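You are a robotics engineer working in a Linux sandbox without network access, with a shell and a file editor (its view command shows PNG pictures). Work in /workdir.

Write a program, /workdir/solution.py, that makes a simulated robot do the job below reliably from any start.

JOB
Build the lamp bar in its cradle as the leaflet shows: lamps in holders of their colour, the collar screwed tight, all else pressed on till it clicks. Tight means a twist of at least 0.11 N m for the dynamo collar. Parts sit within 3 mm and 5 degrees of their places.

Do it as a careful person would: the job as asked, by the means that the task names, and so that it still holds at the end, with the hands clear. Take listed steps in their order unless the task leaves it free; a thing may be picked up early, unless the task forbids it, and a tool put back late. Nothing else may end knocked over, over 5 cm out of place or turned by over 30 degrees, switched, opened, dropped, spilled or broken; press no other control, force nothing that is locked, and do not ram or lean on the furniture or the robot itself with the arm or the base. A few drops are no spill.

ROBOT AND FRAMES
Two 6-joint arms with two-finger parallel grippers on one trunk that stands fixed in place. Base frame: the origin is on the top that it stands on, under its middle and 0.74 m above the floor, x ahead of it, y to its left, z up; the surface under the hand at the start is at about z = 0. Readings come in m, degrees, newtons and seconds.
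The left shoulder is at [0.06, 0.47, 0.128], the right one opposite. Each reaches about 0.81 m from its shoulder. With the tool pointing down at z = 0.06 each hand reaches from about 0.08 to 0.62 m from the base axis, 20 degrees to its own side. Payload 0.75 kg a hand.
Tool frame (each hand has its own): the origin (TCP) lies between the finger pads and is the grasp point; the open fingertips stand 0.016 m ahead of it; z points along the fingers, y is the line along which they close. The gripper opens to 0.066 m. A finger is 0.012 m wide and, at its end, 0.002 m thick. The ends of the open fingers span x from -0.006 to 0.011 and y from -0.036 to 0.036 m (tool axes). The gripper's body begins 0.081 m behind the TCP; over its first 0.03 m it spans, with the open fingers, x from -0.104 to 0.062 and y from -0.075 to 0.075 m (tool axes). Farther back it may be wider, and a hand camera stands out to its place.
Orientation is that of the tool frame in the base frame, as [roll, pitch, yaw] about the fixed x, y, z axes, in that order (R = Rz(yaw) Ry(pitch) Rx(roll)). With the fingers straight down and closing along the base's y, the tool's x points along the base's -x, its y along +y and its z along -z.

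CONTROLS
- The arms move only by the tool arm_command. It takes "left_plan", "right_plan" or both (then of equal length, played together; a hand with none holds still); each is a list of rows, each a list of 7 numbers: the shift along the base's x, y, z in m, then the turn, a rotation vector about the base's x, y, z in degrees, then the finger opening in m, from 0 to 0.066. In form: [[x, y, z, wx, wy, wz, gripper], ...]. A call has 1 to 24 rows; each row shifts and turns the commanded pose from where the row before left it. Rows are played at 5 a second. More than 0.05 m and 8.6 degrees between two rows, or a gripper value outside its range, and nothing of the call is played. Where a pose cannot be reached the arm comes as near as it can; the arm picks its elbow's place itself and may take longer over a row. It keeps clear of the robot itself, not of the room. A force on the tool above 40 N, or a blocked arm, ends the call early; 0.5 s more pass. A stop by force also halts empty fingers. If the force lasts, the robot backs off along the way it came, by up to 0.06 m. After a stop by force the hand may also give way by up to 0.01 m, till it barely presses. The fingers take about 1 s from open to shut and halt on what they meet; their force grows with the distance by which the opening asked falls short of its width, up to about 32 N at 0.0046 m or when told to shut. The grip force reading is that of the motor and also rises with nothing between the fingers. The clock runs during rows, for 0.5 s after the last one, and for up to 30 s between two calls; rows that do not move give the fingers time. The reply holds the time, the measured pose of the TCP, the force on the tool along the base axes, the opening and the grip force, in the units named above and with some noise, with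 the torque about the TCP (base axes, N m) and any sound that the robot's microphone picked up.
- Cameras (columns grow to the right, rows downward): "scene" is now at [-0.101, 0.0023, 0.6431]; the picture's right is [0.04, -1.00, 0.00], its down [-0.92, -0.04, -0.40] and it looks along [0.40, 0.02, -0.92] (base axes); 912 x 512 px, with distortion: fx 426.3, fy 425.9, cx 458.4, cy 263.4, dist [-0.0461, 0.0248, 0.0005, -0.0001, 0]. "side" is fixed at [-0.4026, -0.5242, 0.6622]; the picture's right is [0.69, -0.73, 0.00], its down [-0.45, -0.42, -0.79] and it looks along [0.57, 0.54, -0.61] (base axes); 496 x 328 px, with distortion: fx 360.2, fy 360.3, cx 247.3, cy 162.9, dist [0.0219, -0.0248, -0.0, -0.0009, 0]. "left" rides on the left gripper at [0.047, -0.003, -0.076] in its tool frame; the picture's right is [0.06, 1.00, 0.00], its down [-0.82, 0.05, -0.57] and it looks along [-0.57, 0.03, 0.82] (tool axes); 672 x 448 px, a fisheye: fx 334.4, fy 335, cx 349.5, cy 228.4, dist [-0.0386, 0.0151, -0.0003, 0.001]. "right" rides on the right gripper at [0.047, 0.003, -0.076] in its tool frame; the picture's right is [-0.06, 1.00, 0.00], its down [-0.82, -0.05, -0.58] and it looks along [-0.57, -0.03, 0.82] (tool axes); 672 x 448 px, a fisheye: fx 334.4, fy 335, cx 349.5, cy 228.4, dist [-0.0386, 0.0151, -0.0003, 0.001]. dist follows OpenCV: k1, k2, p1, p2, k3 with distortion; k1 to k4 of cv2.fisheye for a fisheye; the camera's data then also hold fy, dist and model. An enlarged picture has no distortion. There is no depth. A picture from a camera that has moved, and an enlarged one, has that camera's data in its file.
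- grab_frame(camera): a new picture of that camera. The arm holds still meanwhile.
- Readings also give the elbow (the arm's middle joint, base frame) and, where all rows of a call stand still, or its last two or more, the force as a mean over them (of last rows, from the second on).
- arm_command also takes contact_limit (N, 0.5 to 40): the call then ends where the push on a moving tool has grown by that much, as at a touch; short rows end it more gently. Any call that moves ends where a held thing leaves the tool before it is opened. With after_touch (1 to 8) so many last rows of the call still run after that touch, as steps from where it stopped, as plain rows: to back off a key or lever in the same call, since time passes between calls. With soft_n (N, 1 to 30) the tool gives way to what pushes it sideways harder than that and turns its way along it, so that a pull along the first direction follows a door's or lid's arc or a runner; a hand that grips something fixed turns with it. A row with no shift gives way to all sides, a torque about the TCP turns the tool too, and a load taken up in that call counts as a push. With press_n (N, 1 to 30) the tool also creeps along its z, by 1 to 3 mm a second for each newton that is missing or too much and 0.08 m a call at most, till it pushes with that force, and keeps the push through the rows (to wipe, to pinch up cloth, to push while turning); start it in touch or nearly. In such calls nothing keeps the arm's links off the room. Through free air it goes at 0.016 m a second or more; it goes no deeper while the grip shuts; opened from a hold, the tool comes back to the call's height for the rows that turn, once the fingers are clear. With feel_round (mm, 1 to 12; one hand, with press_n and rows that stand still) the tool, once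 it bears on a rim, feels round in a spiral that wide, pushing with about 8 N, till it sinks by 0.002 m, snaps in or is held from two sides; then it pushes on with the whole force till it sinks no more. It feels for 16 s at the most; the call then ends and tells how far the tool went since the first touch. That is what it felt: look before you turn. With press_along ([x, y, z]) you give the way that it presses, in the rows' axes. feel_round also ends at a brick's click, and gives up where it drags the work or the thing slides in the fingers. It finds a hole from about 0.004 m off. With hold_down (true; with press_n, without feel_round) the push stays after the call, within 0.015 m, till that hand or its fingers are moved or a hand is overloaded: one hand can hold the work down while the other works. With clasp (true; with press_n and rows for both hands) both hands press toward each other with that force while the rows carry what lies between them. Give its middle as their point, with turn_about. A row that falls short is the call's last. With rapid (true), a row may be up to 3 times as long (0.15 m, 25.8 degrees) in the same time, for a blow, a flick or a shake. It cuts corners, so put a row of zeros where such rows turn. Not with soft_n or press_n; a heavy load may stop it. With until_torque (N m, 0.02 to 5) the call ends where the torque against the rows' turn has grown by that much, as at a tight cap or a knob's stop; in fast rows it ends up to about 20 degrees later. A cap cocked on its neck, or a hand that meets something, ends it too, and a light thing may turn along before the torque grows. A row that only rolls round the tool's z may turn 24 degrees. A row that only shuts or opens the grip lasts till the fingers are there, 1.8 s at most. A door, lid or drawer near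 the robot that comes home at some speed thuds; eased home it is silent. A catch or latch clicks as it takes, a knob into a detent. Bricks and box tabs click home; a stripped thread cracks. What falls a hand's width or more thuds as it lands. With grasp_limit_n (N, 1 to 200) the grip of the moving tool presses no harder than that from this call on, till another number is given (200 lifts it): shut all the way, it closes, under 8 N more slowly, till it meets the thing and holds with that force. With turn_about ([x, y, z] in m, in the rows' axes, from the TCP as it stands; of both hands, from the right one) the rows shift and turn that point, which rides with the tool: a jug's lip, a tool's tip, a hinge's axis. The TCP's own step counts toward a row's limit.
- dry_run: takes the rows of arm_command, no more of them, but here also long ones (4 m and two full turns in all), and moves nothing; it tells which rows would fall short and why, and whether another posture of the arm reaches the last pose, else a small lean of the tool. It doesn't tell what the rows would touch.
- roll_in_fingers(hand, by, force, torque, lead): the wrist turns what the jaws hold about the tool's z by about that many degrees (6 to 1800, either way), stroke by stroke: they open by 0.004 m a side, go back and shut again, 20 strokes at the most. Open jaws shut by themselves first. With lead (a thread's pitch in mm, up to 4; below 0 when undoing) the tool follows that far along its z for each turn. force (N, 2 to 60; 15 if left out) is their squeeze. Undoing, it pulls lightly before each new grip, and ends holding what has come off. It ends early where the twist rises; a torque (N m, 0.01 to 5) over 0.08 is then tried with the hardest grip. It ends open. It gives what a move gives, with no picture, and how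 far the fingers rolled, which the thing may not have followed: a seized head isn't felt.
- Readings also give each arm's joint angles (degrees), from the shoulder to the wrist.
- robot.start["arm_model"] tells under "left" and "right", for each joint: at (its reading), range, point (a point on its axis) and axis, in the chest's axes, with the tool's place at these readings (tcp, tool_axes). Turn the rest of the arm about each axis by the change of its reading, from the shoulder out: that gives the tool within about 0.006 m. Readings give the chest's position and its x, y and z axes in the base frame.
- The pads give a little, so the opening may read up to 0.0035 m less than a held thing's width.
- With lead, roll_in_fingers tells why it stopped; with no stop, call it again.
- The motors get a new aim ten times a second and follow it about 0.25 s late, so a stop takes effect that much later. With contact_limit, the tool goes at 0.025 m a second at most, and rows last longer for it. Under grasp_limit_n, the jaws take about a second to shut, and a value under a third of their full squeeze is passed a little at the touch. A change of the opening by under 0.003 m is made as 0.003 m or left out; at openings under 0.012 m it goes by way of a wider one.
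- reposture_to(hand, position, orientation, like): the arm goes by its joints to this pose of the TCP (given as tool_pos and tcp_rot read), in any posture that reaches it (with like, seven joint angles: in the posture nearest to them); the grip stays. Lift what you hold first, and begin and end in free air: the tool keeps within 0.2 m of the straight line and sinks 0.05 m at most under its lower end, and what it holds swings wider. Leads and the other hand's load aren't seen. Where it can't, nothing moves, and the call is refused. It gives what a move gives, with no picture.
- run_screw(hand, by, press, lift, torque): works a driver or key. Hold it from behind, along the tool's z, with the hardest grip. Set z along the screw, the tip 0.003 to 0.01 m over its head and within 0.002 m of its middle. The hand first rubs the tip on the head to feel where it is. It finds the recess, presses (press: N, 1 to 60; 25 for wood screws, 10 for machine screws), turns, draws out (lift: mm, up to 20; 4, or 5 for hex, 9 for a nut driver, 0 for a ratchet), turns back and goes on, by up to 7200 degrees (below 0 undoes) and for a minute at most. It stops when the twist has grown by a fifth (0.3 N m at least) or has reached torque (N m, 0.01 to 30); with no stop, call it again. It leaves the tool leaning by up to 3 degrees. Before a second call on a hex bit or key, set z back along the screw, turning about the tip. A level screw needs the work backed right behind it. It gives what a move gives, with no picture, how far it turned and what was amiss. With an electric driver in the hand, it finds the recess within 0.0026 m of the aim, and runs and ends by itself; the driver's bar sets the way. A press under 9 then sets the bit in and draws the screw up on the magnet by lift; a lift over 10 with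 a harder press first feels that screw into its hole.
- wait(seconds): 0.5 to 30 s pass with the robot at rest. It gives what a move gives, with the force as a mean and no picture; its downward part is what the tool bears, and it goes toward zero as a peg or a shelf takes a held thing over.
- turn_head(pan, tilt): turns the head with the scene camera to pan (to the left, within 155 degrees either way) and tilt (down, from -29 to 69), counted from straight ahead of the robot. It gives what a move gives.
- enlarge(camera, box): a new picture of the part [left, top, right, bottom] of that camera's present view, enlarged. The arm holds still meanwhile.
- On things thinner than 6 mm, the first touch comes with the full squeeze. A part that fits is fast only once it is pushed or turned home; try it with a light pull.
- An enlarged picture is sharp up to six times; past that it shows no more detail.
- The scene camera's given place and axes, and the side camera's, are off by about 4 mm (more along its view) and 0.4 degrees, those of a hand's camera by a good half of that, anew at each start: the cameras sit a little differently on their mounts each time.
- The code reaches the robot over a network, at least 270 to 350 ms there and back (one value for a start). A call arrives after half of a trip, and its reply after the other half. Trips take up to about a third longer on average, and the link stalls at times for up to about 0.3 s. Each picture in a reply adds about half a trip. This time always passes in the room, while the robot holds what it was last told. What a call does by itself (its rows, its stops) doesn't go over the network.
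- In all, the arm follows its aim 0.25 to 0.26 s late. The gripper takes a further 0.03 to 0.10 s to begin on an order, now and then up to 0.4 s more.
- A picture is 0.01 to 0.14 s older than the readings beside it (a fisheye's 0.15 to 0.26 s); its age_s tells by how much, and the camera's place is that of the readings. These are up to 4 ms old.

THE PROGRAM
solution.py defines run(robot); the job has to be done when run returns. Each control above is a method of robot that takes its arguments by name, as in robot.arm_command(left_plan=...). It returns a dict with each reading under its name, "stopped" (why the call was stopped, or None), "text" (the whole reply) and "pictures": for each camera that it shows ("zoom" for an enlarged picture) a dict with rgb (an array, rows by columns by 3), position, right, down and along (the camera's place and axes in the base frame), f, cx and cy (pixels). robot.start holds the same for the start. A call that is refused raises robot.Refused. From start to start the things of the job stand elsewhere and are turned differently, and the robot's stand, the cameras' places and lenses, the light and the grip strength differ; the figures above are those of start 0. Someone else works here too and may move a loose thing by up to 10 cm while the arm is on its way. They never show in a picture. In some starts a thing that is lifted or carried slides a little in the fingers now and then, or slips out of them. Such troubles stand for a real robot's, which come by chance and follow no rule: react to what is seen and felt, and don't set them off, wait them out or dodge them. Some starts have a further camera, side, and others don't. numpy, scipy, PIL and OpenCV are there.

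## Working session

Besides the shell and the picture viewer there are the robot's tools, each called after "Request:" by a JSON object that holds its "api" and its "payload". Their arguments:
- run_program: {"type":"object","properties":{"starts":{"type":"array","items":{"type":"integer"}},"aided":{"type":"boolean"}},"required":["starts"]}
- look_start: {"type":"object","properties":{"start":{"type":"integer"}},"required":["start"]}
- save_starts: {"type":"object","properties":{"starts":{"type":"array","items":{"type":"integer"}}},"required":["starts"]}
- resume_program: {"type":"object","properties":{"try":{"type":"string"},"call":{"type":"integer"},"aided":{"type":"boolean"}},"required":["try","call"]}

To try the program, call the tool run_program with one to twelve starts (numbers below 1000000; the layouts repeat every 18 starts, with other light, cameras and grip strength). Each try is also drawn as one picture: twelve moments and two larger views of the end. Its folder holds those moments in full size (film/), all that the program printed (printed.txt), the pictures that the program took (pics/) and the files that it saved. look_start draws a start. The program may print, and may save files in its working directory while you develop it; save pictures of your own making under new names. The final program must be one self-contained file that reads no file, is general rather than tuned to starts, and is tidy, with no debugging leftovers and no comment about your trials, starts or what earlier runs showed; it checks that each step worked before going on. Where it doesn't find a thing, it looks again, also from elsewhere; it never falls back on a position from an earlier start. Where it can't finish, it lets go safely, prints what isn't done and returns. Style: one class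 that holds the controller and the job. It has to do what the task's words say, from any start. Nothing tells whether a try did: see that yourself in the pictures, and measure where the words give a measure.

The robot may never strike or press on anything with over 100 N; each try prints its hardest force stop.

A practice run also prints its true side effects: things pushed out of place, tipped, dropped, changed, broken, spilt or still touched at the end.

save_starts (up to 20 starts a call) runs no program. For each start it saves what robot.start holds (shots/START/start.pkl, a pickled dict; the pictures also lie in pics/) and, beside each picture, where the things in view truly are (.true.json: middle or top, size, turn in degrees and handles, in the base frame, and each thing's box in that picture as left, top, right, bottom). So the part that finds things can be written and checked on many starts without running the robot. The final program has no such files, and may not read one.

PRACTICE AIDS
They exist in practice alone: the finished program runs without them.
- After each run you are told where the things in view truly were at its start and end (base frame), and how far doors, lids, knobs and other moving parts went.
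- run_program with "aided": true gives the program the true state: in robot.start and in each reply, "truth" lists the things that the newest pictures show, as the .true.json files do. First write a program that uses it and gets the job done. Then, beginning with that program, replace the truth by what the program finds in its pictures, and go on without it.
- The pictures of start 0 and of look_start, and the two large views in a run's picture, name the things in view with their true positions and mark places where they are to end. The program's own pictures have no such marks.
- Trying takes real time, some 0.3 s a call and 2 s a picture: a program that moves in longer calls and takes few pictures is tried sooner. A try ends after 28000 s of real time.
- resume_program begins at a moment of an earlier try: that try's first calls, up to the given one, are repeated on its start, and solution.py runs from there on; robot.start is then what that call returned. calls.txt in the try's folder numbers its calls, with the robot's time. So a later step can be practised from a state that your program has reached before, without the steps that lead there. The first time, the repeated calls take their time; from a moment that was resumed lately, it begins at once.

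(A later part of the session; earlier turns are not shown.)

```bash
cd /workdir/dev; cat p5_seeing.py
```

```text
    # ------------------------------------------------------------ looking

    def camera_error(self, camera):
        """What turns a camera's pose as it is read into its true one."""
        if camera == "scene":
            return self.scene_error
        read = self.read_pose(camera) @ self.mount[camera]
        return self.tool(camera) @ self.mount[camera] @ nudge(self.errors[camera][12:]) @ inverse(read)

    def camera_now(self, camera):
        """The camera's wide view as it stands now, without a new picture."""
        wide = self.wide[camera]
        if camera in SIDE:
            wide.read = self.read_pose(camera) @ self.mount[camera]
        wide.pose = self.camera_error(camera) @ wide.read
        return wide

    def look(self, camera, target=None, width=0.2):
        """A new picture; with a target, an enlarged one that takes in about that width around it."""
        if target is None:
            view = make_view(self.call("grab_frame", camera=camera)["pictures"][camera])
            self.wide[camera] = view
        else:
            wide = self.camera_now(camera)
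            size = np.array(wide.rgb.shape[1::-1])
            share = np.clip(width / norm(target - wide.pose[:3, 3]) * wide.focal[0] / size[0], 1 / 6, 0.9)
            corner = np.clip(pixels(wide, target) - share * size / 2, 0, size * (1 - share))
            box = [int(value) for value in (*corner, *(corner + share * size))]
            view = make_view(self.call("enlarge", camera=camera, box=box)["pictures"]["zoom"])
        view.camera, view.pose = camera, self.camera_error(camera) @ view.read
        self.mask_robot(view)
        if camera not in self.table_hue:
            self.table_hue[camera] = self.learn_table_hue(view)
        distance = view.pose[2, 3] / max(-view.pose[2, 2], 0.5) if target is None else norm(target - view.pose[:3, 3])
        view.grain = view.focal[0] / distance * MM
        view.maps = colour_maps(view, self.table_hue[camera], view.grain)
        view.soft = cv2.GaussianBlur(view.smooth, (0, 0), 0.3 * view.grain)
        if view.grain > 5:
            view.blur = view.grain / 5
            view.smooth = cv2.GaussianBlur(view.smooth, (0, 0), 0.6 * view.blur)
        return view

    def mask_robot(self, view):
        for hand in SIDE:
            tool, margin = self.tool(hand), 0.012 if view.camera == hand else 0.003
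            for piece in hand_pieces(self.reply[hand + "_gripper_width"])[5 if view.camera == hand else 0:]:
                cover(view.free, view, carry(tool, piece_points(piece, 0.01)), margin * view.focal[0])
            if view.camera != hand:
                elbow, wrist, _ = arm_links(hand, self.joints(hand) + self.errors[hand][:6])
                ball = 0.035 * np.vstack([circle(8), EZ, -EZ])
                for start, end in (SHOULDER[hand], elbow), (elbow, wrist):
                    cover(view.free, view, np.vstack([start + ball, end + ball]))
        for thing, pose in self.robot_body():
            for solid in thing.solids:
                cover(view.free, view, carry(pose, solid.rims[:, :3]))

    @staticmethod
    def robot_body():
        return [(TRUNK, np.eye(4))] + [(ARM_FOOT, frame(SHOULDER[hand] * [1, 1, 0])) for hand in SIDE]

    def learn_table_hue(self, view):
        spots = pixels(view, floor_grid(0.01)[15:-15, 20:-20])
        tones = lookup(log_colours(cv2.blur(view.rgb, (3, 3))), spots)[lookup(view.free, spots) > 0.99]
        hue = self.table_hue.get("scene", np.median(tones[:, :2], 0))
        for reach in 0.14, 0.1, 0.08, 0.08:
            hue = np.median(np.vstack([hue, tones[norm(tones[:, :2] - hue) < reach, :2]]), 0)
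        return hue

    # ------------------------------------------------------------ the workplace

    def find_bar(self, view):
        """The bar's pose, roughly, from the row of its coloured holders."""
        grid = floor_grid(2 * MM) + HOLDER_Z * MM * EZ
        spots = pixels(view, grid)
        plan = {name: cv2.blur(lookup(view.maps[name] * view.free, spots), (5, 5))
                for name in ("red", "green", "yellow", "pale")}
        options = []
        for heading in np.arange(-45, 46) * DEG:
            score = sum(np.roll(plan[colour], np.int32(np.round([y * np.sin(heading) / 2, -y * np.cos(heading) / 2])),
                                (0, 1)) for y, colour in HOLDERS + [(0, "pale")])
            score = cv2.blur(score, (3, 3))
            options.append((score.max(), heading, *grid.reshape(-1, 3)[score.argmax(), :2]))
        score, heading, x, y = max(options)
        if score < 3:
            raise Trouble("the bar is not to be seen")
        return frame((x, y, 0), heading * EZ)

    def find_racks(self, view):
        """The racks' poses, roughly, from the dark wood beside the cradle."""
        grid = floor_grid(4 * MM) + 6 * MM * EZ
        wood = view.maps["wood"] * view.free
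        cover(wood, view, carry(self.furniture["bar"], FURNITURE["bar"].hull), 2)
        patch = np.stack(np.meshgrid(*[np.arange(-40, 41) * 4 * MM] * 2, [3 * MM], indexing="ij"), -1)[:, :, 0]
        for name in "lamp rack", "plug rack":
            plan, options = lookup(wood, pixels(view, grid)), []
            for heading in np.arange(-90, 90, 3) * DEG:
                gap = FURNITURE[name].solids[0].gap(carry(turned(EZ, -heading), patch))
                score = cv2.filter2D(plan, -1, np.float32((gap < 0) - 0.5 * (gap > 0) * (gap < 0.012)))
                options.append((score.max(), heading, *grid.reshape(-1, 3)[score.argmax(), :2]))
            _, heading, x, y = max(options)
            self.furniture[name] = frame((x, y, 0), heading * EZ)
            cover(wood, view, carry(self.furniture[name], FURNITURE[name].hull), 1)

    def find_leaflet(self, view):
        """The leaflet's pose from where its foot ends the table's hue."""
        def poses(steps):
            return self.furniture["bar"] @ frame(0.25 * EX) @ flat_steps(steps) @ LEAFLET_LEAN

        def merit(steps):
            shows = [lookup(view.maps["table"], pixels(view, carry(poses(steps), points))).mean(-1)
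                     for points in (border * [1, 1 + 2 * reach, 1] - reach * 0.42 * EZ for reach in (0.01, 0.03))]
            hidden = lookup(view.maps["table"], pixels(view, carry(poses(steps), border * [1, 0.98, 1] + 0.004 * EZ)))
            return np.mean(shows, 0) - hidden.mean(-1)

        border = np.vstack([np.linspace(-0.21 * EY, 0.21 * EY, 30)]
                           + [np.linspace(0 * EZ, 0.1 * EZ, 12) + side * 0.21 * EY for side in (1, -1)])
        self.leaflet = poses(best_guess(merit, (0.02, 0.02, 4 * DEG), first=3000)[0])

    def fit_furniture(self, views, with_camera):
        """Lays the outlines of the racks, and with the camera's own error also the bar's, on the pictures."""
        names = list(FURNITURE)

        def sightings(numbers):
            error = moved(self.wide["scene"].pose, numbers[:6]) @ inverse(self.wide["scene"].pose)
            return [(view, inverse(error @ view.pose) @ self.furniture[name] @ flat_steps(steps), FURNITURE[name])
                    for view in views for name, steps in zip(names, numbers[6:].reshape(-1, 3))]

        spread = np.array([4 * MM, 4 * MM, 7 * MM] + [0.4 * DEG] * 3 + [10 * MM, 10 * MM, 3 * DEG] * 3)
        spread[:9] *= 1 if with_camera else 1e-4
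        numbers = fit_edges(sightings, spread, (12, 9, 6, 4, 3, 2))[0]
        for name, steps in zip(names, numbers[6:].reshape(-1, 3)):
            self.furniture[name] = self.furniture[name] @ flat_steps(steps)
        error = moved(self.wide["scene"].pose, numbers[:6]) @ inverse(self.wide["scene"].pose)
        self.scene_error = error @ self.scene_error
        for view in views + [self.wide["scene"]]:
            view.pose = self.scene_error @ view.read

    def map_workplace(self):
        """Finds the bar, the racks and the leaflet, and calibrates the head's camera on them."""
        view = self.look("scene")
        self.furniture["bar"] = self.find_bar(view)
        self.find_racks(view)
        self.fit_furniture([self.look("scene", (self.furniture["bar"] @ [x, y, 0, 1])[:3], 0.36)
                            for x in (0.0, 0.13) for y in (0.16, -0.12)], with_camera=True)
        self.find_leaflet(view)

    # ------------------------------------------------------------ calibrating the arms

    def locate_camera(self, hand):
        """Measures a hand camera's true pose on the furniture, and with it learns the arm's errors anew."""
        view, joints = self.look(hand), self.joints(hand)
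        doubt = np.array([6 * MM] * 3 + [2.5 * DEG] * 3) / (1 + len(self.fixes[hand])) ** 0.7
        bar = self.furniture["bar"]
        rough = best_guess(lambda steps: likeness(view, SOCKETS, view.pose @ inverse(view.pose @ nudge(steps)) @ bar),
                           doubt, first=2000)[0]

        def sightings(steps):
            return [(view, inverse(view.pose @ nudge(steps)) @ pose, FURNITURE[name])
                    for name, pose in self.furniture.items()]

        steps, information, share = fit_edges(sightings, 3 * doubt, (8, 6, 4, 3, 2, 2), rough)
        if share < 0.3:
            return False
        scatter = np.linalg.inv(information) + np.diag([0.25 * MM] * 3 + [0.06 * DEG] * 3) ** 2
        slack = inverse(tool_pose(hand, joints)) @ self.read_pose(hand)
        self.fixes[hand].append((joints, slack, view.pose @ nudge(steps), np.linalg.cholesky(np.linalg.inv(scatter)).T))
        self.learn_errors(hand)
        return True

    def learn_errors(self, hand):
        joints, slack, seen, weights = map(np.array, zip(*self.fixes[hand]))

        def misses(scaled):
            errors = scaled * self.ARM_SPREAD
            camera = self.true_pose(hand, joints, errors) @ slack @ self.mount[hand] @ nudge(errors[12:])
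            return np.append(weights @ difference(np.eye(4), inverse(seen) @ camera)[..., None], scaled)

        fit = least_squares(misses, self.errors[hand] / self.ARM_SPREAD, loss="soft_l1", f_scale=2.5)
        self.errors[hand] = fit.x * self.ARM_SPREAD

    def calibrate_arm(self, hand):
        """Looks at the furniture from postures that differ in every joint."""
        side = -SIDE[hand]
        for x, y, z, heading, lean, roll in CALIBRATION_POSES:
            place = (self.furniture["bar"] @ [x, side * y, z, 1])[:3]
            tool = leaning(place, bearing(SHOULDER[hand] - place) + side * heading * DEG, lean * DEG, side * roll * DEG)
            joints = self.postures(hand, tool)[0]
            if joint_room(joints) > 2 * DEG and self.clearance(hand, joints[None], 0.066, self.surroundings()) > 0.02:
                with suppress(Trouble):
                    self.travel(hand, joints)
                    self.locate_camera(hand)
        self.park(hand)
        if len(self.fixes[hand]) < 4:
            raise Trouble(f"the {hand} arm could not be calibrated")

    # ------------------------------------------------------------ finding the parts

    def fixtures(self):
        return [(FURNITURE[name], pose) for name, pose in self.furniture.items()]

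    def come_to_rest(self, thing, pose, eye):
        """Slides a pose along the line of sight till the thing rests on the table or the furniture."""
        sight = unit(eye - (pose @ [*thing.middle, 1])[:3])
        poses = shifted(pose, np.outer(np.arange(-0.02, 0.045, 0.5 * MM), sight))
        points = carry(poses, thing.cloud)
        clear = (self.gaps(points, self.fixtures()).min(1) > -1.2 * MM) & (points[..., 2].min(1) > -0.25 * MM)
        return poses[np.argmax(clear)] if clear.any() else pose

    def may_lean(self, thing, pose):
        """Whether a thing lies so near to an edge of the furniture that it may be propped up on it."""
        feet = (carry(pose, thing.cloud) * [1, 1, 0])[::3, None] + 2 * MM * circle(6)
        heights = np.arange(3, 30, 3) * MM
        solid = self.gaps(feet.reshape(-1, 1, 3) + heights[:, None] * EZ, self.fixtures()) < 0
        return np.ptp(solid.sum(1)) > 0

    def rest_doubts(self, kind, pose, shift, turn):
        """The ways in which a resting part's pose may be off."""
        axis, leans = pose[:3, 2], self.may_lean(PARTS[kind], pose)
        if abs(axis[2]) > 0.7:
            turns = [turn * axis] * (kind in FITTING_TURNS) + [7 * DEG * EX, 7 * DEG * EY] * leans
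        else:
            roll = 45 * DEG * (kind == "dynamo") + 8 * DEG * (kind == "blinker" and leans)
            turns = [turn * EZ, (7 if leans else 0.3) * DEG * unit(np.cross(EZ, axis)), roll * axis]
        return doubts(np.diag([shift, shift, shift * (0.8 if leans else 0.4)]), [way for way in turns if way.any()])

    def match(self, view, spot, kind):
        """The resting pose in which a kind of part best explains what shows near a spot, and its merit."""
        thing, eye = PARTS[kind], view.pose[:3, 3]
        options = []
        for tilt, roll, odds in RESTS[kind]:
            rest = turned(EY, tilt * DEG) @ turned(EZ, roll * DEG) @ frame(-thing.middle)
            height = -carry(rest, thing.hull)[:, 2].min()
            place = spot + (eye - spot) * (height - spot[2]) / (eye[2] - spot[2])
            for heading in np.arange(4 if 45 < tilt < 135 else 1) * 90 * DEG:
                def poses(steps):
                    return frame(place) @ flat_steps(steps + [0, 0, heading]) @ rest

                steps, merit = best_guess(lambda steps: likeness(view, thing, poses(steps)),
                                          (5 * MM, 5 * MM, 30 * DEG), first=150, rounds=3)
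                options.append((merit + odds, odds, poses(steps)))
        options.sort(key=lambda option: -option[0])
        results = []
        for merit, odds, pose in options[:4]:
            if merit > options[0][0] - 0.2:
                pose = self.come_to_rest(thing, pose, eye)
                pose, merit = locate([view], kind, pose, self.rest_doubts(kind, pose, 1.5 * MM, 8 * DEG), first=300)
                results.append((merit + odds, self.come_to_rest(thing, pose, eye)))
        return max(results, key=lambda result: result[0])

    def unexplained(self, view):
        """For each colour, where it shows on the table though nothing known is there."""
        open_ = np.zeros_like(view.free)
        cover(open_, view, carry(self.furniture["bar"], np.linspace(TABLE, np.roll(TABLE, 1, 0), 20).reshape(-1, 3) * 0.96),
              value=1)
        open_ *= view.free
        cover(open_, view, carry(self.leaflet, LEAFLET.hull), 2 * view.grain)
        known = [(SOCKETS, self.furniture["bar"])] + [(PARTS[part.kind], part.pose) for part in self.loose + self.fitted]
        for thing, pose in known:
            for solid in thing.solids:
                cover(open_, view, carry(pose, solid.skin[:, :3]), 2.5 * view.grain)
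        off_board = np.ones_like(open_)
        cover(off_board, view, carry(self.furniture["bar"], FURNITURE["bar"].solids[1].rims[:, :3]), 3 * view.grain)
        shown = {**view.maps, "grey": view.maps["grey"] * np.maximum(off_board, view.maps["white"] > 0.8)}
        return {colour: np.uint8(shown[colour] * open_ > 0.5) for colour in KINDS_BY_COLOUR}

    def survey(self, view=None):
        """Brings the list of loose parts up to date: drops those that are gone and identifies new ones."""
        view = view or self.look("scene")
        self.loose = [part for part in self.loose if not self.is_gone(view, part)]
        closeups, tried = [], np.ones(view.free.shape, np.uint8)
        for _ in range(32):
            masks = self.unexplained(view)
            depths = {colour: cv2.distanceTransform(mask * tried, cv2.DIST_L2, 3) for colour, mask in masks.items()}
            colour = max(depths, key=lambda name: depths[name].max())
            if depths[colour].max() < max(3.5 * view.grain, 1.5):
                break
            row, column = np.unravel_index(depths[colour].argmax(), tried.shape)
            labels = cv2.connectedComponents(masks[colour])[1]
            blob = np.argwhere(labels == labels[row, column])[:, ::-1]
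            near = blob[norm(blob - [column, row]) < 18 * view.grain]
            options = []
            for kind in KINDS_BY_COLOUR[colour]:
                if kind != "propeller" or np.ptp(blob, axis=0).max() > 70 * view.grain:
                    spot = on_level(view, (blob if kind == "propeller" else near).mean(0), 0.012)
                    closeup = self.closeup(closeups, spot, 0.085 if kind == "propeller" else 0.04)
                    options.append((*self.match(closeup, spot, kind), kind, closeup))
            merit, pose, kind, closeup = max(options, key=lambda option: option[0])
            cv2.circle(tried, (int(column), int(row)), int(6 * view.grain), 0, -1)
            if merit > 0.9:
                self.loose.append(SimpleNamespace(kind=kind, pose=pose, merit=merit, seen=closeup,
                                                  shows=likeness(view, PARTS[kind], pose)))
            else:
                tried[tuple((blob if np.ptp(blob, axis=0).max() > 170 * view.grain else near).T[::-1])] = 0
        for closeup in closeups:
            closeup.maps = None

    def closeup(self, closeups, spot, radius):
        """An enlarged picture from the head that takes in a spot; one of those given, if it does."""
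        for view in closeups:
            if lookup(np.ones_like(view.free), pixels(view, spot + radius * circle(8))).min() > 0.99:
                return view
        closeups.append(self.look("scene", spot, max(0.26, 3.8 * radius)))
        return closeups[-1]

    @staticmethod
    def is_gone(view, part):
        thing = PARTS[part.kind]
        in_view = lookup(view.free, pixels(view, carry(part.pose, thing.cloud))).mean() > 0.8
        return in_view and likeness(view, thing, part.pose) < part.shows - 0.2
```

```bash
cd /workdir/dev; cat p6_plan.py p7_job.py; cat exp.py
```

```text
    # ------------------------------------------------------------ planning

    @staticmethod
    def pinch_width(kind, grasp):
        across = abs(grasp[1, 1]) > 0.7 or kind != "blinker"
        return (PINCH[kind][2] if across else 14) * MM

    def grasps(self, kind, pose, things, to_fit):
        """Ways to pinch a part where it rests, as (cost, the tool's pose in the part's frame)."""
        low, high, _ = np.array(PINCH[kind]) * MM
        up = pose[2, :3]
        if abs(up[2]) < 0.7:
            headings, leans = bearing(up) + np.array([0, -15, 15]) * DEG, [40, 45, 52, 60, 75, 90, 105, 120, 135]
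        else:
            headings, leans = np.arange(12) * 30 * DEG, np.array([0, 25, 45]) if up[2] > 0 else [180, 155, 135]
        if kind == "blinker":
            headings = np.unique(np.round(headings / (90 * DEG)) % 4) * 90 * DEG
        heights, depths = np.meshgrid(np.arange(low + MM, high + 4 * MM, MM), np.arange(0, 0.021, MM))
        axis = np.outer(np.arange(low + MM / 2, high, MM), EZ)
        found = []
        for heading, lean in product(headings, leans):
            if to_fit and lean > 60:
                continue
            grasps = (frame(np.outer(heights, EZ)) @ leaning((0, 0, 0), heading, lean * DEG, 0)
                      @ frame(np.outer(depths - FINGERTIP, EZ)))
            x, _, z = np.moveaxis(carry(inverse(grasps), axis), -1, 0)
            touches = ramp(np.minimum(FINGERTIP - z, 5 * MM + 0.32 * (FINGERTIP - z) - abs(x)), 0, 2.5 * MM)
            width = self.pinch_width(kind, grasps[0])
            tips = carry(grasps, np.array(list(product((-5 * MM, 6 * MM), (-width / 2, width / 2), [FINGERTIP]))))
            room = self.gaps(carry(pose, tips), things).min(1)
            fine = (room > 1.0 * MM) & (tips[..., 2].min(1) > (low + 1.5 * MM if to_fit or kind == "lens" else -1))
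            cost = (4 / (touches.sum(1) + 0.1) + 0.3 * (1 - ramp(room, 0, 2.5 * MM)) + 20 * abs(depths.ravel() - 0.007)
                    + 0.2 * to_fit * (1 - ramp(tips[..., 2].min(1) - low, 0, 4 * MM)))
            best = np.argmin(np.where(fine, cost, np.inf))
            if fine[best] and touches[best].sum() > 2:
                skew = abs((pose @ grasps[best])[2, 1])
                found += [(cost[best] + 2 * skew, grasps[best] @ turned(EZ, roll)) for roll in (0, np.pi)]
        return found

    def reach(self, hand, tools, openings, things, press=False):
        """For tool poses that are come at from above: the cost (inf if not possible) and posture of each."""
        postures = self.postures(hand, tools)
        above = self.postures(hand, shifted(tools, HOVER * EZ))
        room = np.minimum(joint_room(postures), joint_room(above))
        postures = np.nan_to_num(postures)
        cost = (2 * (1 - ramp(room, 2 * DEG, 15 * DEG)) + 0.6 * (1 - ramp(abs(postures[..., 4]), 5 * DEG, 25 * DEG))
                + 0.15 * norm(postures[..., [3, 5]]) + 1.5 * (1 - ramp(postures[..., 2], 25 * DEG, 70 * DEG)))
        if press:
            cost += 60 * norm(joint_loads(hand, postures, np.zeros(3), -EZ) / STIFFNESS)
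        cost[(room < 3 * DEG) | (abs(np.nan_to_num(above) - postures).max(-1) > 40 * DEG)] = np.inf
        postures, cost = postures[np.arange(len(cost)), cost.argmin(1)], cost.min(1)
        fine = np.isfinite(cost)
        if fine.any():
            spare = np.min([self.clearance(hand, postures[fine], opening, things) for opening in openings], 0)
            raised = self.clearance(hand, self.postures_near(hand, shifted(tools[fine], 4 * MM * EZ), postures[fine]),
                                    max(openings), things)
            cost[fine] += np.where(spare > 0.3 * MM, 2 * (1 - ramp(raised, 0, 4.5 * MM)), np.inf)
        return cost, postures

    def postures_near(self, hand, tools, like):
        options = self.postures(hand, tools)
        return options[np.arange(len(like)), np.nan_to_num(norm(options - like[:, None]), nan=99).argmin(1)]

    def picks(self, kind, pose, things, to_fit, hands=SIDE):
        """Ways to pick a part up, the best first."""
        grasps, found = self.grasps(kind, pose, things, to_fit), []
        for hand, extra in product(hands, (0.016, 0.008) if grasps else ()):
            poses = np.array([grasp for _, grasp in grasps])
            width = max(self.pinch_width(kind, grasp) for grasp in poses)
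            costs, postures = self.reach(hand, pose @ poses, (width, width + extra), things)
            found += [SimpleNamespace(cost=cost + own + 0.5 * (extra < 0.01), hand=hand, grasp=grasp, posture=posture,
                                      opening=width + extra)
                      for cost, posture, (own, grasp) in zip(costs, postures, grasps) if np.isfinite(cost)]
        return sorted(found, key=lambda pick: pick.cost)

    def best_fit(self, kind, hand, grasp, seat, things):
        """The best way to bring a part so held to its seat: (cost, the part's pose there, posture)."""
        turns = np.array(FITTING_TURNS.get(kind, range(0, 360, 15))) * DEG
        poses, width = seat @ turned(EZ, turns), self.pinch_width(kind, grasp)
        costs, postures = self.reach(hand, poses @ grasp, (width + 0.008,), things, press=True)
        return costs.min(), poses[costs.argmin()], postures[costs.argmin()]

    def plan_direct(self, kind, pose, seat, things):
        """The best pick from which a part can go straight to its seat, or None."""
        best = None
        for pick in self.picks(kind, pose, things, to_fit=True):
            if best and pick.cost > best.cost:
                break
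            pick.cost += self.best_fit(kind, pick.hand, pick.grasp, seat, things)[0]
            if np.isfinite(pick.cost) and (best is None or pick.cost < best.cost):
                best = pick
        return best

    def seat(self, y, z):
        return self.furniture["bar"] @ frame((0, y * MM, z * MM))


    # ------------------------------------------------------------ handling a part

    def relax(self, hand):
        """Puts the motors' aim where the arm stands, so that it presses on nothing."""
        joints = self.joints(hand)
        self.drive(hand, [joints - joint_give(joints)[0]])
        self.strain[hand] = 0

    def lower(self, hand, goal, heights, point=np.zeros(3), tolerance=0.8 * MM):
        """Comes down to a pose, pausing at heights above it till a point of the tool is over its place."""
        for height in heights:
            for attempt in range(4):
                self.line(hand, shifted(goal, (height - 0.3 * MM * attempt) * EZ), pace=0.4)
                if norm(self.miss(hand, goal, point)[:2]) < tolerance:
                    break

    def sight(self, hand, part):
        """Where the hand's camera sees a part that is expected below it."""
        thing, axis = PARTS[part.kind], part.pose[:3, 2]
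        view = self.look(hand, (part.pose @ [*thing.middle, 1])[:3], 3 * norm(thing.hull - thing.middle).max())
        level = unit(np.cross(EZ, axis)) if abs(axis[2]) < 0.7 else EY
        turns = [1 * DEG * level, 5 * DEG * np.cross(axis, level)] + [5 * DEG * axis] * (part.kind in FITTING_TURNS)
        pose, colours, share = locate([view], part.kind, part.pose, doubts(np.diag([3, 3, 1.5]) * MM, turns))
        self.trace("sight", view, part.kind, pose, part.pose, colours, share)
        return pose

    def take(self, part, pick):
        hand, kind = pick.hand, part.kind
        self.opening[hand] = pick.opening
        self.travel(hand, self.posture(hand, shifted(part.pose @ pick.grasp, HOVER * EZ), pick.posture))
        part.pose = self.sight(hand, part)
        goal = part.pose @ pick.grasp
        self.lower(hand, goal, [0.012], tolerance=2 * MM)
        self.line(hand, goal, pace=0.25)
        self.trace("down", self.miss(hand, goal) / MM, self.reply[hand + "_force"])
        self.relax(hand)
        width = self.grip(hand, 0)
        grasp = pick.grasp @ frame((inverse(goal) @ self.tool(hand))[:3, 3] * [1, 0, 1])
        self.trace("shut", width, self.miss(hand, goal) / MM)
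        self.loose.remove(part)
        self.held = SimpleNamespace(hand=hand, kind=kind, in_hand=inverse(grasp), width=width)
        self.line(hand, shifted(self.tool(hand), HOVER * EZ))

    def measure_hold(self):
        held = self.held
        tool = self.tool(held.hand)
        pose, thing = tool @ held.in_hand, PARTS[held.kind]
        middle = (pose @ [*thing.middle, 1])[:3]
        views = [self.look(camera, middle, max(0.07, 2.5 * norm(thing.hull - thing.middle).max())) for camera in (held.hand, "scene")]
        turns = [3 * DEG * tool[:3, 1]] + [4 * DEG * pose[:3, 2]] * (held.kind == "propeller")
        found, colours, share = locate(views, held.kind, pose, doubts(tool[:3, :3].T * [[2 * MM], [0.4 * MM], [2 * MM]], turns))
        for view in views:
            self.trace("hold", view, held.kind, found, pose, colours, share)
        held.in_hand = inverse(tool) @ found

    def bring(self, seat):
        held = self.held
        hand, entry = held.hand, ENTRY[held.kind] * MM
        cost, place, posture = self.best_fit(held.kind, hand, inverse(held.in_hand), seat, self.surroundings())
        self.trace("bring", cost, posture / DEG)
        self.travel(hand, self.posture(hand, shifted(place @ inverse(held.in_hand), (entry + 0.01) * EZ), posture))
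        self.measure_hold()
        return place

    def bear(self, goal, force):
        """Aims the held part at a pose and pushes it straight down with a force; tells what was heard."""
        hand, in_hand = self.held.hand, self.held.in_hand
        strain = joint_loads(hand, self.joints(hand), in_hand[:3, 3], -force * EZ) / STIFFNESS
        self.line(hand, goal @ inverse(in_hand), pace=0.15, strain=strain)
        heard = self.reply["text"].partition("heard:")[2].split("\n")[0]
        self.trace("bear", force, difference(goal, self.tool(hand) @ in_hand)[2] / MM + goal[2, 3] / MM, difference(goal, self.tool(hand) @ in_hand) / ([MM] * 3 + [DEG] * 3),
                   self.reply[hand + "_force"], self.reply[hand + "_gripper_width"] / MM, heard)
        return heard

    def show_pins(self):
        """Turns the held part's pins toward the head's camera and measures how they are turned about its axis."""
        held, eye = self.held, self.wide["scene"].pose[:3, 3]
        spot = self.seat(0, 200)[:3, 3] + [0.02, -0.12 * SIDE[held.hand], 0]
        poses = (frame(spot) @ turned(EZ, bearing(spot - eye)) @ turned(EY, np.arccos(unit(spot - eye)[2]))
                 @ np.array([frame(turn=35 * DEG * way) @ turned(EZ, roll * DEG)
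                             for way in circle(8) for roll in range(0, 360, 30)]))
        postures = self.postures(held.hand, poses @ inverse(held.in_hand)).reshape(-1, 6)
        postures = postures[joint_room(postures) > 5 * DEG]
        postures = postures[self.clearance(held.hand, postures, 0.03, self.surroundings()) > 0.02]
        self.travel(held.hand, postures[np.argmin(norm(postures - self.joints(held.hand)))])
        pose = self.tool(held.hand) @ held.in_hand
        view = self.look("scene", pose[:3, 3], 0.06)
        roll, match = pin_roll(view, pose)
        held.in_hand = held.in_hand @ turned(EZ, roll)
        self.trace("pins", view, held.kind, pose @ turned(EZ, roll), pose, roll / DEG, match)

    def let_go(self, rise=HOVER):
        """Opens the fingers a little and lifts the hand off the part; gives the part as it is left."""
        held = self.held
        self.relax(held.hand)
        part = SimpleNamespace(kind=held.kind, pose=self.tool(held.hand) @ held.in_hand)
        self.grip(held.hand, held.width + 0.009)
        self.held = None
        self.line(held.hand, shifted(self.tool(held.hand), rise * EZ))
        return part

    def trace(self, *args):
        pass
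import sys,time,pickle,os
from core import *
np.set_printoptions(precision=2, suppress=True, linewidth=170)
KEYS='errors fixes scene_error table_hue furniture leaflet loose fitted held aim opening mount'.split()
def dump(b,f):
    pickle.dump({k:getattr(b,k) for k in KEYS},open(f,'wb'))
def restore(b,f):
    for k,v in pickle.load(open(f,'rb')).items(): setattr(b,k,v)
def begin(robot,f=None):
    b=LampBarBuilder(robot)
    for h in SIDE: b.follow(h,[b.PARKED])
    b.call('turn_head',pan=0,tilt=63)
    if f:
        aim=b.aim; restore(b,f); b.aim=aim; b.look('scene')
    return b
def say(b,h,tag=''):
    r=b.reply; T=b.tool(h)
    print(tag,'t',r['clock'],'p',T[:3,3]*1000,'F',r[h+'_force'],'w',r[h+'_gripper_width'],r['stopped'],flush=True)
def extra(r): return ' | '.join(l for l in r['text'].split('\n') if not l.startswith(('left_','right_','chest','head','clock')))
class Counter:
    """Counts the calls, so that a checkpoint knows its call number."""
    def __init__(s,robot,n=0): s.r=robot; s.n=n; s.start=robot.start; s.Refused=robot.Refused
    def __getattr__(s,k):
        f=getattr(s.r,k)
        def g(**a):
            s.n+=1; return f(**a)
        return g
def slim(v):
    if hasattr(v,'maps'): v.maps=None
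def checkpoint(b,name,**more):
    d={k:v for k,v in b.__dict__.items() if k!='robot'}
    pickle.dump((b.robot.n,d,more),open(name+'.ck','wb')); print('CHECKPOINT',name,b.robot.n,flush=True)
def resume(robot,f):
    n,d,more=pickle.load(open('/workdir/runs/'+f+'.ck','rb'))
    b=LampBarBuilder.__new__(LampBarBuilder); b.__dict__.update(d); b.robot=Counter(robot,n); b.__dict__.setdefault('strain',dict.fromkeys(SIDE,0))
    return b,SimpleNamespace(**more)
def near(b,kind,xy): return min((p for p in b.loose if p.kind==kind),key=lambda p:norm(p.pose[:2,3]*1000-xy))
def draw(v,thing,pose,im=None,col=(255,0,255),r=12):
    im=v.rgb.copy() if im is None else im
    P,_,_=outline(thing,(inverse(pose)@v.pose)[:3,3])
    for u in pixels(v,carry(pose,P)): cv2.circle(im,tuple(int(a*16) for a in np.clip(u,-9,2000)),r,col,-1,cv2.LINE_AA,4)
    return im
SHOTS=[]
def shot(im,f='m.png',n=3,w=520):
    SHOTS.append(cv2.resize(im,(w,w*2//3),interpolation=cv2.INTER_AREA)); H,W=SHOTS[0].shape[:2]
    o=np.zeros((H*((len(SHOTS)+n-1)//n),W*n,3),np.uint8)
    for k,i in enumerate(SHOTS): o[k//n*H:k//n*H+H,k%n*W:k%n*W+W]=i
    cv2.imwrite(f,o[...,::-1])
def six(a,b):
    d=difference(a,b); return np.append(d[:3]*1000,d[3:]/DEG)
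def keep(v,name,**more):
    pickle.dump((SimpleNamespace(**{k:x for k,x in v.__dict__.items() if k not in('maps','smooth')}),more),open(name+'.view','wb'))
def trace(self,tag,*a):
    if a and hasattr(a[0],'rgb'):
        v,k,pose,prior=a[:4]; th=PARTS[k]; im=draw(v,th,pose,r=int(10+v.grain)); u=pixels(v,(pose@[*th.middle,1])[:3])
        r=int(v.grain*1000*min(1.5*norm(th.hull-th.middle).max(),0.06))+5; im=cv2.getRectSubPix(im,(2*r,2*r),tuple(map(float,np.clip(u,0,v.rgb.shape[1::-1]))))
        tile(im,f'{len(TILES)} {tag}'); print(f'  #{len(TILES)-1}',tag,v.camera,k,six(prior@frame(th.middle),pose@frame(th.middle)).round(1),*[np.round(x,2) for x in a[4:]],flush=True)
    else: print(' ',round(self.reply['clock']),tag,*[np.round(x,3 if np.ndim(x)==0 else 1) if isinstance(x,(float,np.ndarray,list)) else x for x in a],flush=True)
TILES=[]
def tile(im,txt='',n=6,w=260):
    im=cv2.resize(im,(w,w),interpolation=cv2.INTER_AREA); cv2.putText(im,txt,(2,14),0,0.5,(255,255,0)); TILES.append(im)
    k0=(len(TILES)-1)//36*36; T=TILES[k0:]; o=np.zeros((w*((len(T)+n-1)//n),w*n,3),np.uint8)
    for k,i in enumerate(T): o[k//n*w:k//n*w+w,k%n*w:k%n*w+w]=i
    cv2.imwrite(f't{k0//36}.png',o[...,::-1])
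LampBarBuilder.trace=trace
def push(b,place,Fs):
    for F in Fs:
        z=(b.tool(b.held.hand)@b.held.in_hand)[2,3]-place[2,3]
        if b.bear(shifted(place,max(z-3*MM,0)*EZ),F): return True
def peek(b,cam,p,w=0.1):
    v=b.look(cam,p,w); H,W=v.rgb.shape[:2]; tile(v.rgb[:,(W-H)//2:(W+H)//2],cam); return v
```

```bash
cd /workdir/dev; sed -i 's/return np.ptp(solid.sum(1)) > 0/return bool(np.ptp(solid.sum(1)) > 0)/' p5_seeing.py; cat build.sh t6.py fake.py t8.py t9.py; export OMP_NUM_THREADS=1 OPENBLAS_NUM_THREADS=1; sh build.sh; (timeout 560 python t6.py 0 1 2 3 4 5 6 7 8 > /tmp/a.txt 2>&1 & timeout 560 python t6.py 9 10 11 12 13 14 15 16 17 > /tmp/b.txt 2>&1; wait); cat /tmp/a.txt /tmp/b.txt
```

```text
cd /workdir/dev; cat p[0-9]_*.py > core.py
from fake import *
import sys,os
ims=[]
NM={'lens':'lamp lens','collar':'dynamo collar','blinker':'blinker block'}
CZ={'lens':17,'collar':21.5,'blinker':8.3,'dynamo':26.5,'propeller':8}
for n in map(int,sys.argv[1:]):
    t=time.time(); F=Fake(n); b=LampBarBuilder(F); b.map_workplace(); b.survey(); T=truth(n); v=b.wide['scene']
    cnt={k:sum(p.kind==k for p in b.loose) for k in KIT}
    E=[]
    for p in b.loose:
        c=(p.pose@[0,0,CZ.get(p.kind,5)*MM,1])[:3]; o=[x for x in T if x['name']==NM.get(p.kind,p.kind)]
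        if o:
            x=min(o,key=lambda x:norm(c-x['centre'])); E.append((p.kind,(c-x['centre'])*1000,np.degrees(np.arccos(p.pose[2,2])),x['tilt'],p.merit))
    m=np.median([e[1] for e in E],0)*[1,1,0]
    print(n,'count',{k:c for k,c in cnt.items() if c!=KIT[k]},'pics',F.n,'t',round(time.time()-t),'shift',m.round(1),'minmerit',round(min(p.merit for p in b.loose),2),flush=True)
    for k,d,a,a0,me in E:
        if (norm(d-m)>2.5 and k!='propeller') or norm(d-m)>20 or abs(a-a0)>7: print('    ',k,(d-m).round(1),round(a),a0,round(me,2))
    row=[]
    for p in sorted(b.loose,key=lambda p:p.kind):
        im=draw(p.seen,PARTS[p.kind],p.pose); u=pixels(p.seen,(p.pose@[*PARTS[p.kind].middle,1])[:3]); r=int(p.seen.grain*{'propeller':80,'dynamo':50,'collar':34}.get(p.kind,24))
        im=cv2.resize(cv2.getRectSubPix(im,(2*r,2*r),tuple(map(float,u))),(110,110),interpolation=cv2.INTER_AREA); cv2.putText(im,f'{p.merit:.2f}',(1,10),0,0.4,(255,255,255)); row.append(im)
    ims+=(row+[row[0]*0]*18)[:18]
    for p in b.loose: p.seen=None
    pickle.dump((b.furniture,b.leaflet,b.loose),open(f'lay{n}.pkl','wb'))
grid(ims,18,f=f'/tmp/s{sys.argv[1]}.png')
from core import *
import core, glob, json, pickle, time
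from base import grid
def pic(f):
    d=json.load(open(f[:-4]+'.json')); d['rgb']=cv2.imread(f)[...,::-1].copy(); return d
def draw(v,thing,pose,im=None,col=(255,0,255),r=12):
    im=v.rgb.copy() if im is None else im
    P,_,_=outline(thing,(inverse(pose)@v.pose)[:3,3])
    for u in pixels(v,carry(pose,P)): cv2.circle(im,tuple(int(a*16) for a in np.clip(u,-9,2000)),r,col,-1,cv2.LINE_AA,4)
    return im
def truth(s):
    out={}
    for f in glob.glob(f'/workdir/shots/{s}/pics/*.true.json'):
        for t in json.load(open(f))['things']: out[tuple(t['centre'])]=t
    return list(out.values())
class Fake:
    def __init__(s,n):
        s.start=pickle.load(open(f'/workdir/shots/{n}/start.pkl','rb')); d=glob.glob(f'/workdir/runs/00[78]_start{n}')[0]
        s.wide=pic(d+'/pics/003_scene.png'); s.tiles=[pic(f) for f in sorted(glob.glob(d+'/pics/*zoom.png'))]; s.n=0
        q=LampBarBuilder.PARKED
        for h in SIDE:
            T=tool_pose(h,q); s.start[h+'_joint angles']=list(np.insert(q/DEG,2,0)); 
        s.park={}
        for h in SIDE:
            T=tool_pose(h,q); s.park.update({h+'_joint angles':list(np.insert(q/DEG,2,0)),h+'_tool_pos':T[:3,3],h+'_tcp_rot':Rotation.from_matrix(T[:3,:3]).as_euler('xyz',degrees=True),h+'_gripper_width':0.066})
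    def grab_frame(s,camera): return dict(s.park,pictures={camera:s.wide})
    def enlarge(s,camera,box):
        s.n+=1; w=s.wide; K=np.array([[w['f'],0,w['cx']],[0,w['fy'],w['cy']],[0,0,1]])
        c=cv2.undistortPoints(np.float64(box).reshape(2,1,2),K,np.array(w['dist']))[:,0]; f=912/(c[1,0]-c[0,0]); m=c.mean(0)
        x,y=np.meshgrid((np.arange(912)-456)/f+m[0],(np.arange(514)-257)/f+m[1]); v=make_view(w)
        acc=lookup(np.float32(w['rgb']),project(v,np.stack([x,y,x*0+1],-1)))*1e-4; ws=x*0+1e-4
        for t in s.tiles:
            u=np.stack([x*t['f']+t['cx'],y*t['f']+t['cy']],-1); H,W=t['rgb'].shape[:2]
            k=np.clip(np.minimum(np.minimum(u[...,0],W-1-u[...,0]),np.minimum(u[...,1],H-1-u[...,1]))/30,0,1)
            if k.max()>0:
                im=np.float32(t['rgb']); z=cv2.GaussianBlur(im,(0,0),0.4*t['f']/f) if t['f']/f>1.3 else im
                z=lookup(z,u); ref=lookup(np.float32(w['rgb']),project(v,np.stack([x,y,x*0+1],-1)))
                acc+=z*k[...,None]*(ref[k>0].mean()/z[k>0].mean()); ws+=k
        p=dict(s.tiles[0],rgb=np.uint8(np.clip(acc/ws[...,None]+.5,0,255)),f=f,cx=456-m[0]*f,cy=257-m[1]*f)
        return dict(s.park,pictures={'zoom':p})
from fake import *
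import sys
np.set_printoptions(precision=1,suppress=True,linewidth=170)
for n in map(int,sys.argv[1:]):
    b=LampBarBuilder(Fake(n)); b.furniture,b.leaflet,b.loose=pickle.load(open(f'lay{n}.pkl','rb'))
    for p in b.loose:
        t=time.time(); k,y,z=[s for st in STEPS for s in st if s[0]==p.kind][0]; th=b.surroundings(p); S=b.seat(y,z)
        pl=b.plan_direct(k,p.pose,S,th)
        if pl:
            c,P,q=b.best_fit(k,pl.hand,pl.grasp,S,th); G=pl.grasp
            print(k,p.pose[:2,3]*1000,pl.hand,'c %.1f %.1f'%(pl.cost,c),'lean',round(np.arccos(-G[2,2])/DEG),'cam',['up','down'][int(G[2,0]<0)],'tip',(G@[0,0,.016,1])[:3]*1000,(pl.posture/DEG).astype(int),(q/DEG).astype(int),'%.1fs'%(time.time()-t))
        else: print(k,p.pose[:2,3]*1000,'none',len(b.picks(k,p.pose,th,False)),'%.1fs'%(time.time()-t))
from exp import *
from base import grid
import sys
def loadv(f):
    v,more=pickle.load(open('/workdir/runs/'+f+'.view','rb')); v.smooth=cv2.GaussianBlur(v.rgb.astype(np.float32),(0,0),0.8); return v,SimpleNamespace(**more)
if __name__=='__main__':
  ims=[]
  for k in sys.argv[1:]:
    L=[loadv(f'014_start0/{k}{i}') for i in range(4)]; V=[l[0] for l in L]; P=L[0][1].pose; print(V[0].rgb.shape,V[0].grain)
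    for v in V: v.free[:]=1; v.blur=2; v.smooth=cv2.GaussianBlur(v.rgb.astype(np.float32),(0,0),1.5)
    best=None
    for fl in (0,np.pi) if k=='dynamo' else (0,):
      for r in ((0,45,90,135) if k=='dynamo' else (0,)):
        Q=P@frame((0,0,.0265))@turned(EY,fl)@frame((0,0,-.0265))@turned(EZ,r*DEG)
        Q,sh=refine(V,k,Q,4*MM,15*DEG,(30,20,14,10,7,5,3,2))
        if best is None or sh>best[0]: best=sh,Q
    sh,P=best; print(k,sh,P[:3,3]*1000,P[:3,:3].T)
    for v in V:
        Q,s=refine([v],k,P,0.7*MM,0.5*DEG,(5,3,2)); print('  ',six(P,Q),s)
        im=draw(v,PARTS[k],Q,r=18); u=pixels(v,(Q@[*PARTS[k].middle,1])[:3]); r=int(v.grain*{'propeller':45,'dynamo':48,'collar':34}.get(k,24))
        ims.append(cv2.resize(cv2.getRectSubPix(im,(2*r,2*r),tuple(map(float,u))),(440,440),interpolation=cv2.INTER_AREA))
  grid(ims,4)
0 count {} pics 19 t 40 shift [ 7.6 -2.6  0. ] minmerit 1.34
     dynamo [-2.3 -0.   1.7] 86 90 1.34
     blinker [ 0.6  1.1 -3.3] 90 103 1.41
     yellow lamp [ 0.5  0.9 -0.4] 83 90 1.73
     red lamp [-0.2  0.   1.2] 99 90 1.67
     yellow lamp [ 2.5 -0.5 -0. ] 90 90 1.62
1 count {} pics 18 t 47 shift [ 3.8  3.2 -0. ] minmerit 1.29
     collar [2.4 0.7 0.6] 0 0 1.48
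     lens [-3.1 -2.2  0. ] 90 90 1.49
     lens [-2.6 -0.1 -0.1] 90 90 1.46
     lens [ 3.1 -0.1 -0.2] 90 90 1.41
     blinker [ 3.7  0.1 -0.2] 90 90 1.71
     dynamo [ 2.8 -0.3  0.1] 91 90 1.29
     lens [ 3.6  0.4 -0. ] 90 90 1.46
2 count {} pics 16 t 39 shift [ 4.   1.1 -0. ] minmerit 1.38
     collar [2.9 0.7 0.4] 0 0 1.44
     lens [-2.  -2.4  0. ] 90 90 1.49
     yellow lamp [ 0.9 -2.4  0. ] 90 90 1.65
3 count {'lens': 7} pics 17 t 44 shift [-0.  -1.6 -0. ] minmerit 1.0
     dynamo [-2.3  2.1  0. ] 89 90 1.32
     red lamp [ 2.1  1.6 -0.8] 90 90 1.63
     lens [-78.9 -65.8  21.2] 86 90 1.0
4 count {} pics 13 t 32 shift [ 1.2  3.8 -0. ] minmerit 1.28
     lens [-2.  -3.2  0. ] 90 90 1.5
     lens [ 1.1  0.2 -2.3] 103 104 1.5
     lens [-2.5 -0.9  0. ] 90 90 1.49
     lens [4.  0.5 0.1] 90 90 1.45
     lens [-1.5  1.7 -1.1] 90 90 1.46
     blinker [ 5.  -1.  -0.4] 90 90 1.64
     green lamp [-3.1 -3.6 -0.1] 90 90 1.58
     green lamp [-3.1  2.4 -0.1] 90 90 1.57
     red lamp [ 2.8  1.3 -0.1] 90 90 1.53
5 count {} pics 18 t 38 shift [ 4.5 -4.5 -0. ] minmerit 1.39
     green lamp [3.1 0.5 0. ] 90 90 1.56
6 count {'lens': 7} pics 17 t 29 shift [-2.1  5.3 -0. ] minmerit 0.93
     lens [-49.5 -71.8  20.1] 90 90 0.93
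7 count {} pics 15 t 25 shift [ 8.3  3.1 -0. ] minmerit 1.31
     lens [-2.2 -1.6  0.1] 90 90 1.47
     dynamo [ 2.7 -1.  -0. ] 90 90 1.4
8 count {'lens': 7} pics 19 t 43 shift [ 2.9  0.1 -0. ] minmerit 0.93
     blinker [ 3.  -0.3 -0.4] 90 90 1.66
     green lamp [-1.8 -2.6 -0.1] 90 90 1.57
     green lamp [3.1 1.  0. ] 90 90 1.59
     lens [   7.6 -183.6   21.6] 110 90 0.93
9 count {} pics 15 t 36 shift [-1.1  0.5 -0. ] minmerit 1.26
     collar [ 3.3 -0.1 -0.8] 13 15 1.59
     blinker [ 3.6  0.1 -0.4] 90 90 1.65
     green lamp [ 3.7  1.3 -1.1] 90 90 1.63
10 count {} pics 17 t 40 shift [ 5.2  0.2 -0. ] minmerit 1.09
     yellow lamp [-3.2 -0.9 -0.1] 90 90 1.61
11 count {} pics 13 t 36 shift [ 0.7  5.  -0. ] minmerit 1.27
     collar [ 2.6 -0.1 -0.3] 0 0 1.55
     lens [ 2.7  0.9 -1. ] 90 90 1.49
     propeller [17.7 10.2 -0.2] 0 0 1.48
     lens [-0.1  2.5 -0.2] 90 90 1.42
     lens [-2.2 -1.7  0. ] 90 90 1.45
     yellow lamp [-2.9 -2.1 -0.1] 90 90 1.58
     blinker [ 3.  -0.3 -0.3] 90 90 1.64
     green lamp [-0.4 -2.5 -0. ] 90 90 1.55
     green lamp [ 4.   1.8 -0.1] 90 90 1.52
12 count {'lens': 7} pics 19 t 43 shift [ 8.4  3.5 -0. ] minmerit 0.99
     blinker [ 2.7  0.  -0.4] 90 90 1.55
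     lens [-196.7 -469.9   -0. ] 90 90 0.99
13 count {} pics 17 t 38 shift [ 5.5 -2.5 -0. ] minmerit 1.37
     collar [-2.9  1.3 -0.6] 11 12 1.4
     red lamp [-1.   0.1  0.1] 92 99 1.63
     green lamp [ 2.9  0.4 -0.1] 90 90 1.56
14 count {} pics 16 t 38 shift [ 3.7 -3.3 -0. ] minmerit 1.28
     collar [-4.9  1.9  0.6] 0 0 1.41
     lens [ 1.5  1.2 -2.8] 90 109 1.28
     dynamo [-4.7  1.2  3.1] 83 90 1.35
15 count {'lens': 8} pics 15 t 32 shift [ 0.1 -1.5 -0. ] minmerit 0.95
     lens [-2.  -1.6 -0.1] 90 90 1.5
     green lamp [2.3 1.8 0.1] 90 90 1.56
     lens [-183.9   76.1   20. ] 92 90 0.95
     lens [-201.5   52.7   21.4] 85 90 0.97
16 count {'lens': 7} pics 15 t 27 shift [4.6 2.9 0. ] minmerit 0.94
     lens [-49.7  15.2  20.2] 90 90 0.94
17 count {} pics 16 t 29 shift [ 3.4 -3.1 -0. ] minmerit 1.4
     yellow lamp [-3.2 -1.4  1.7] 85 98 1.75
```

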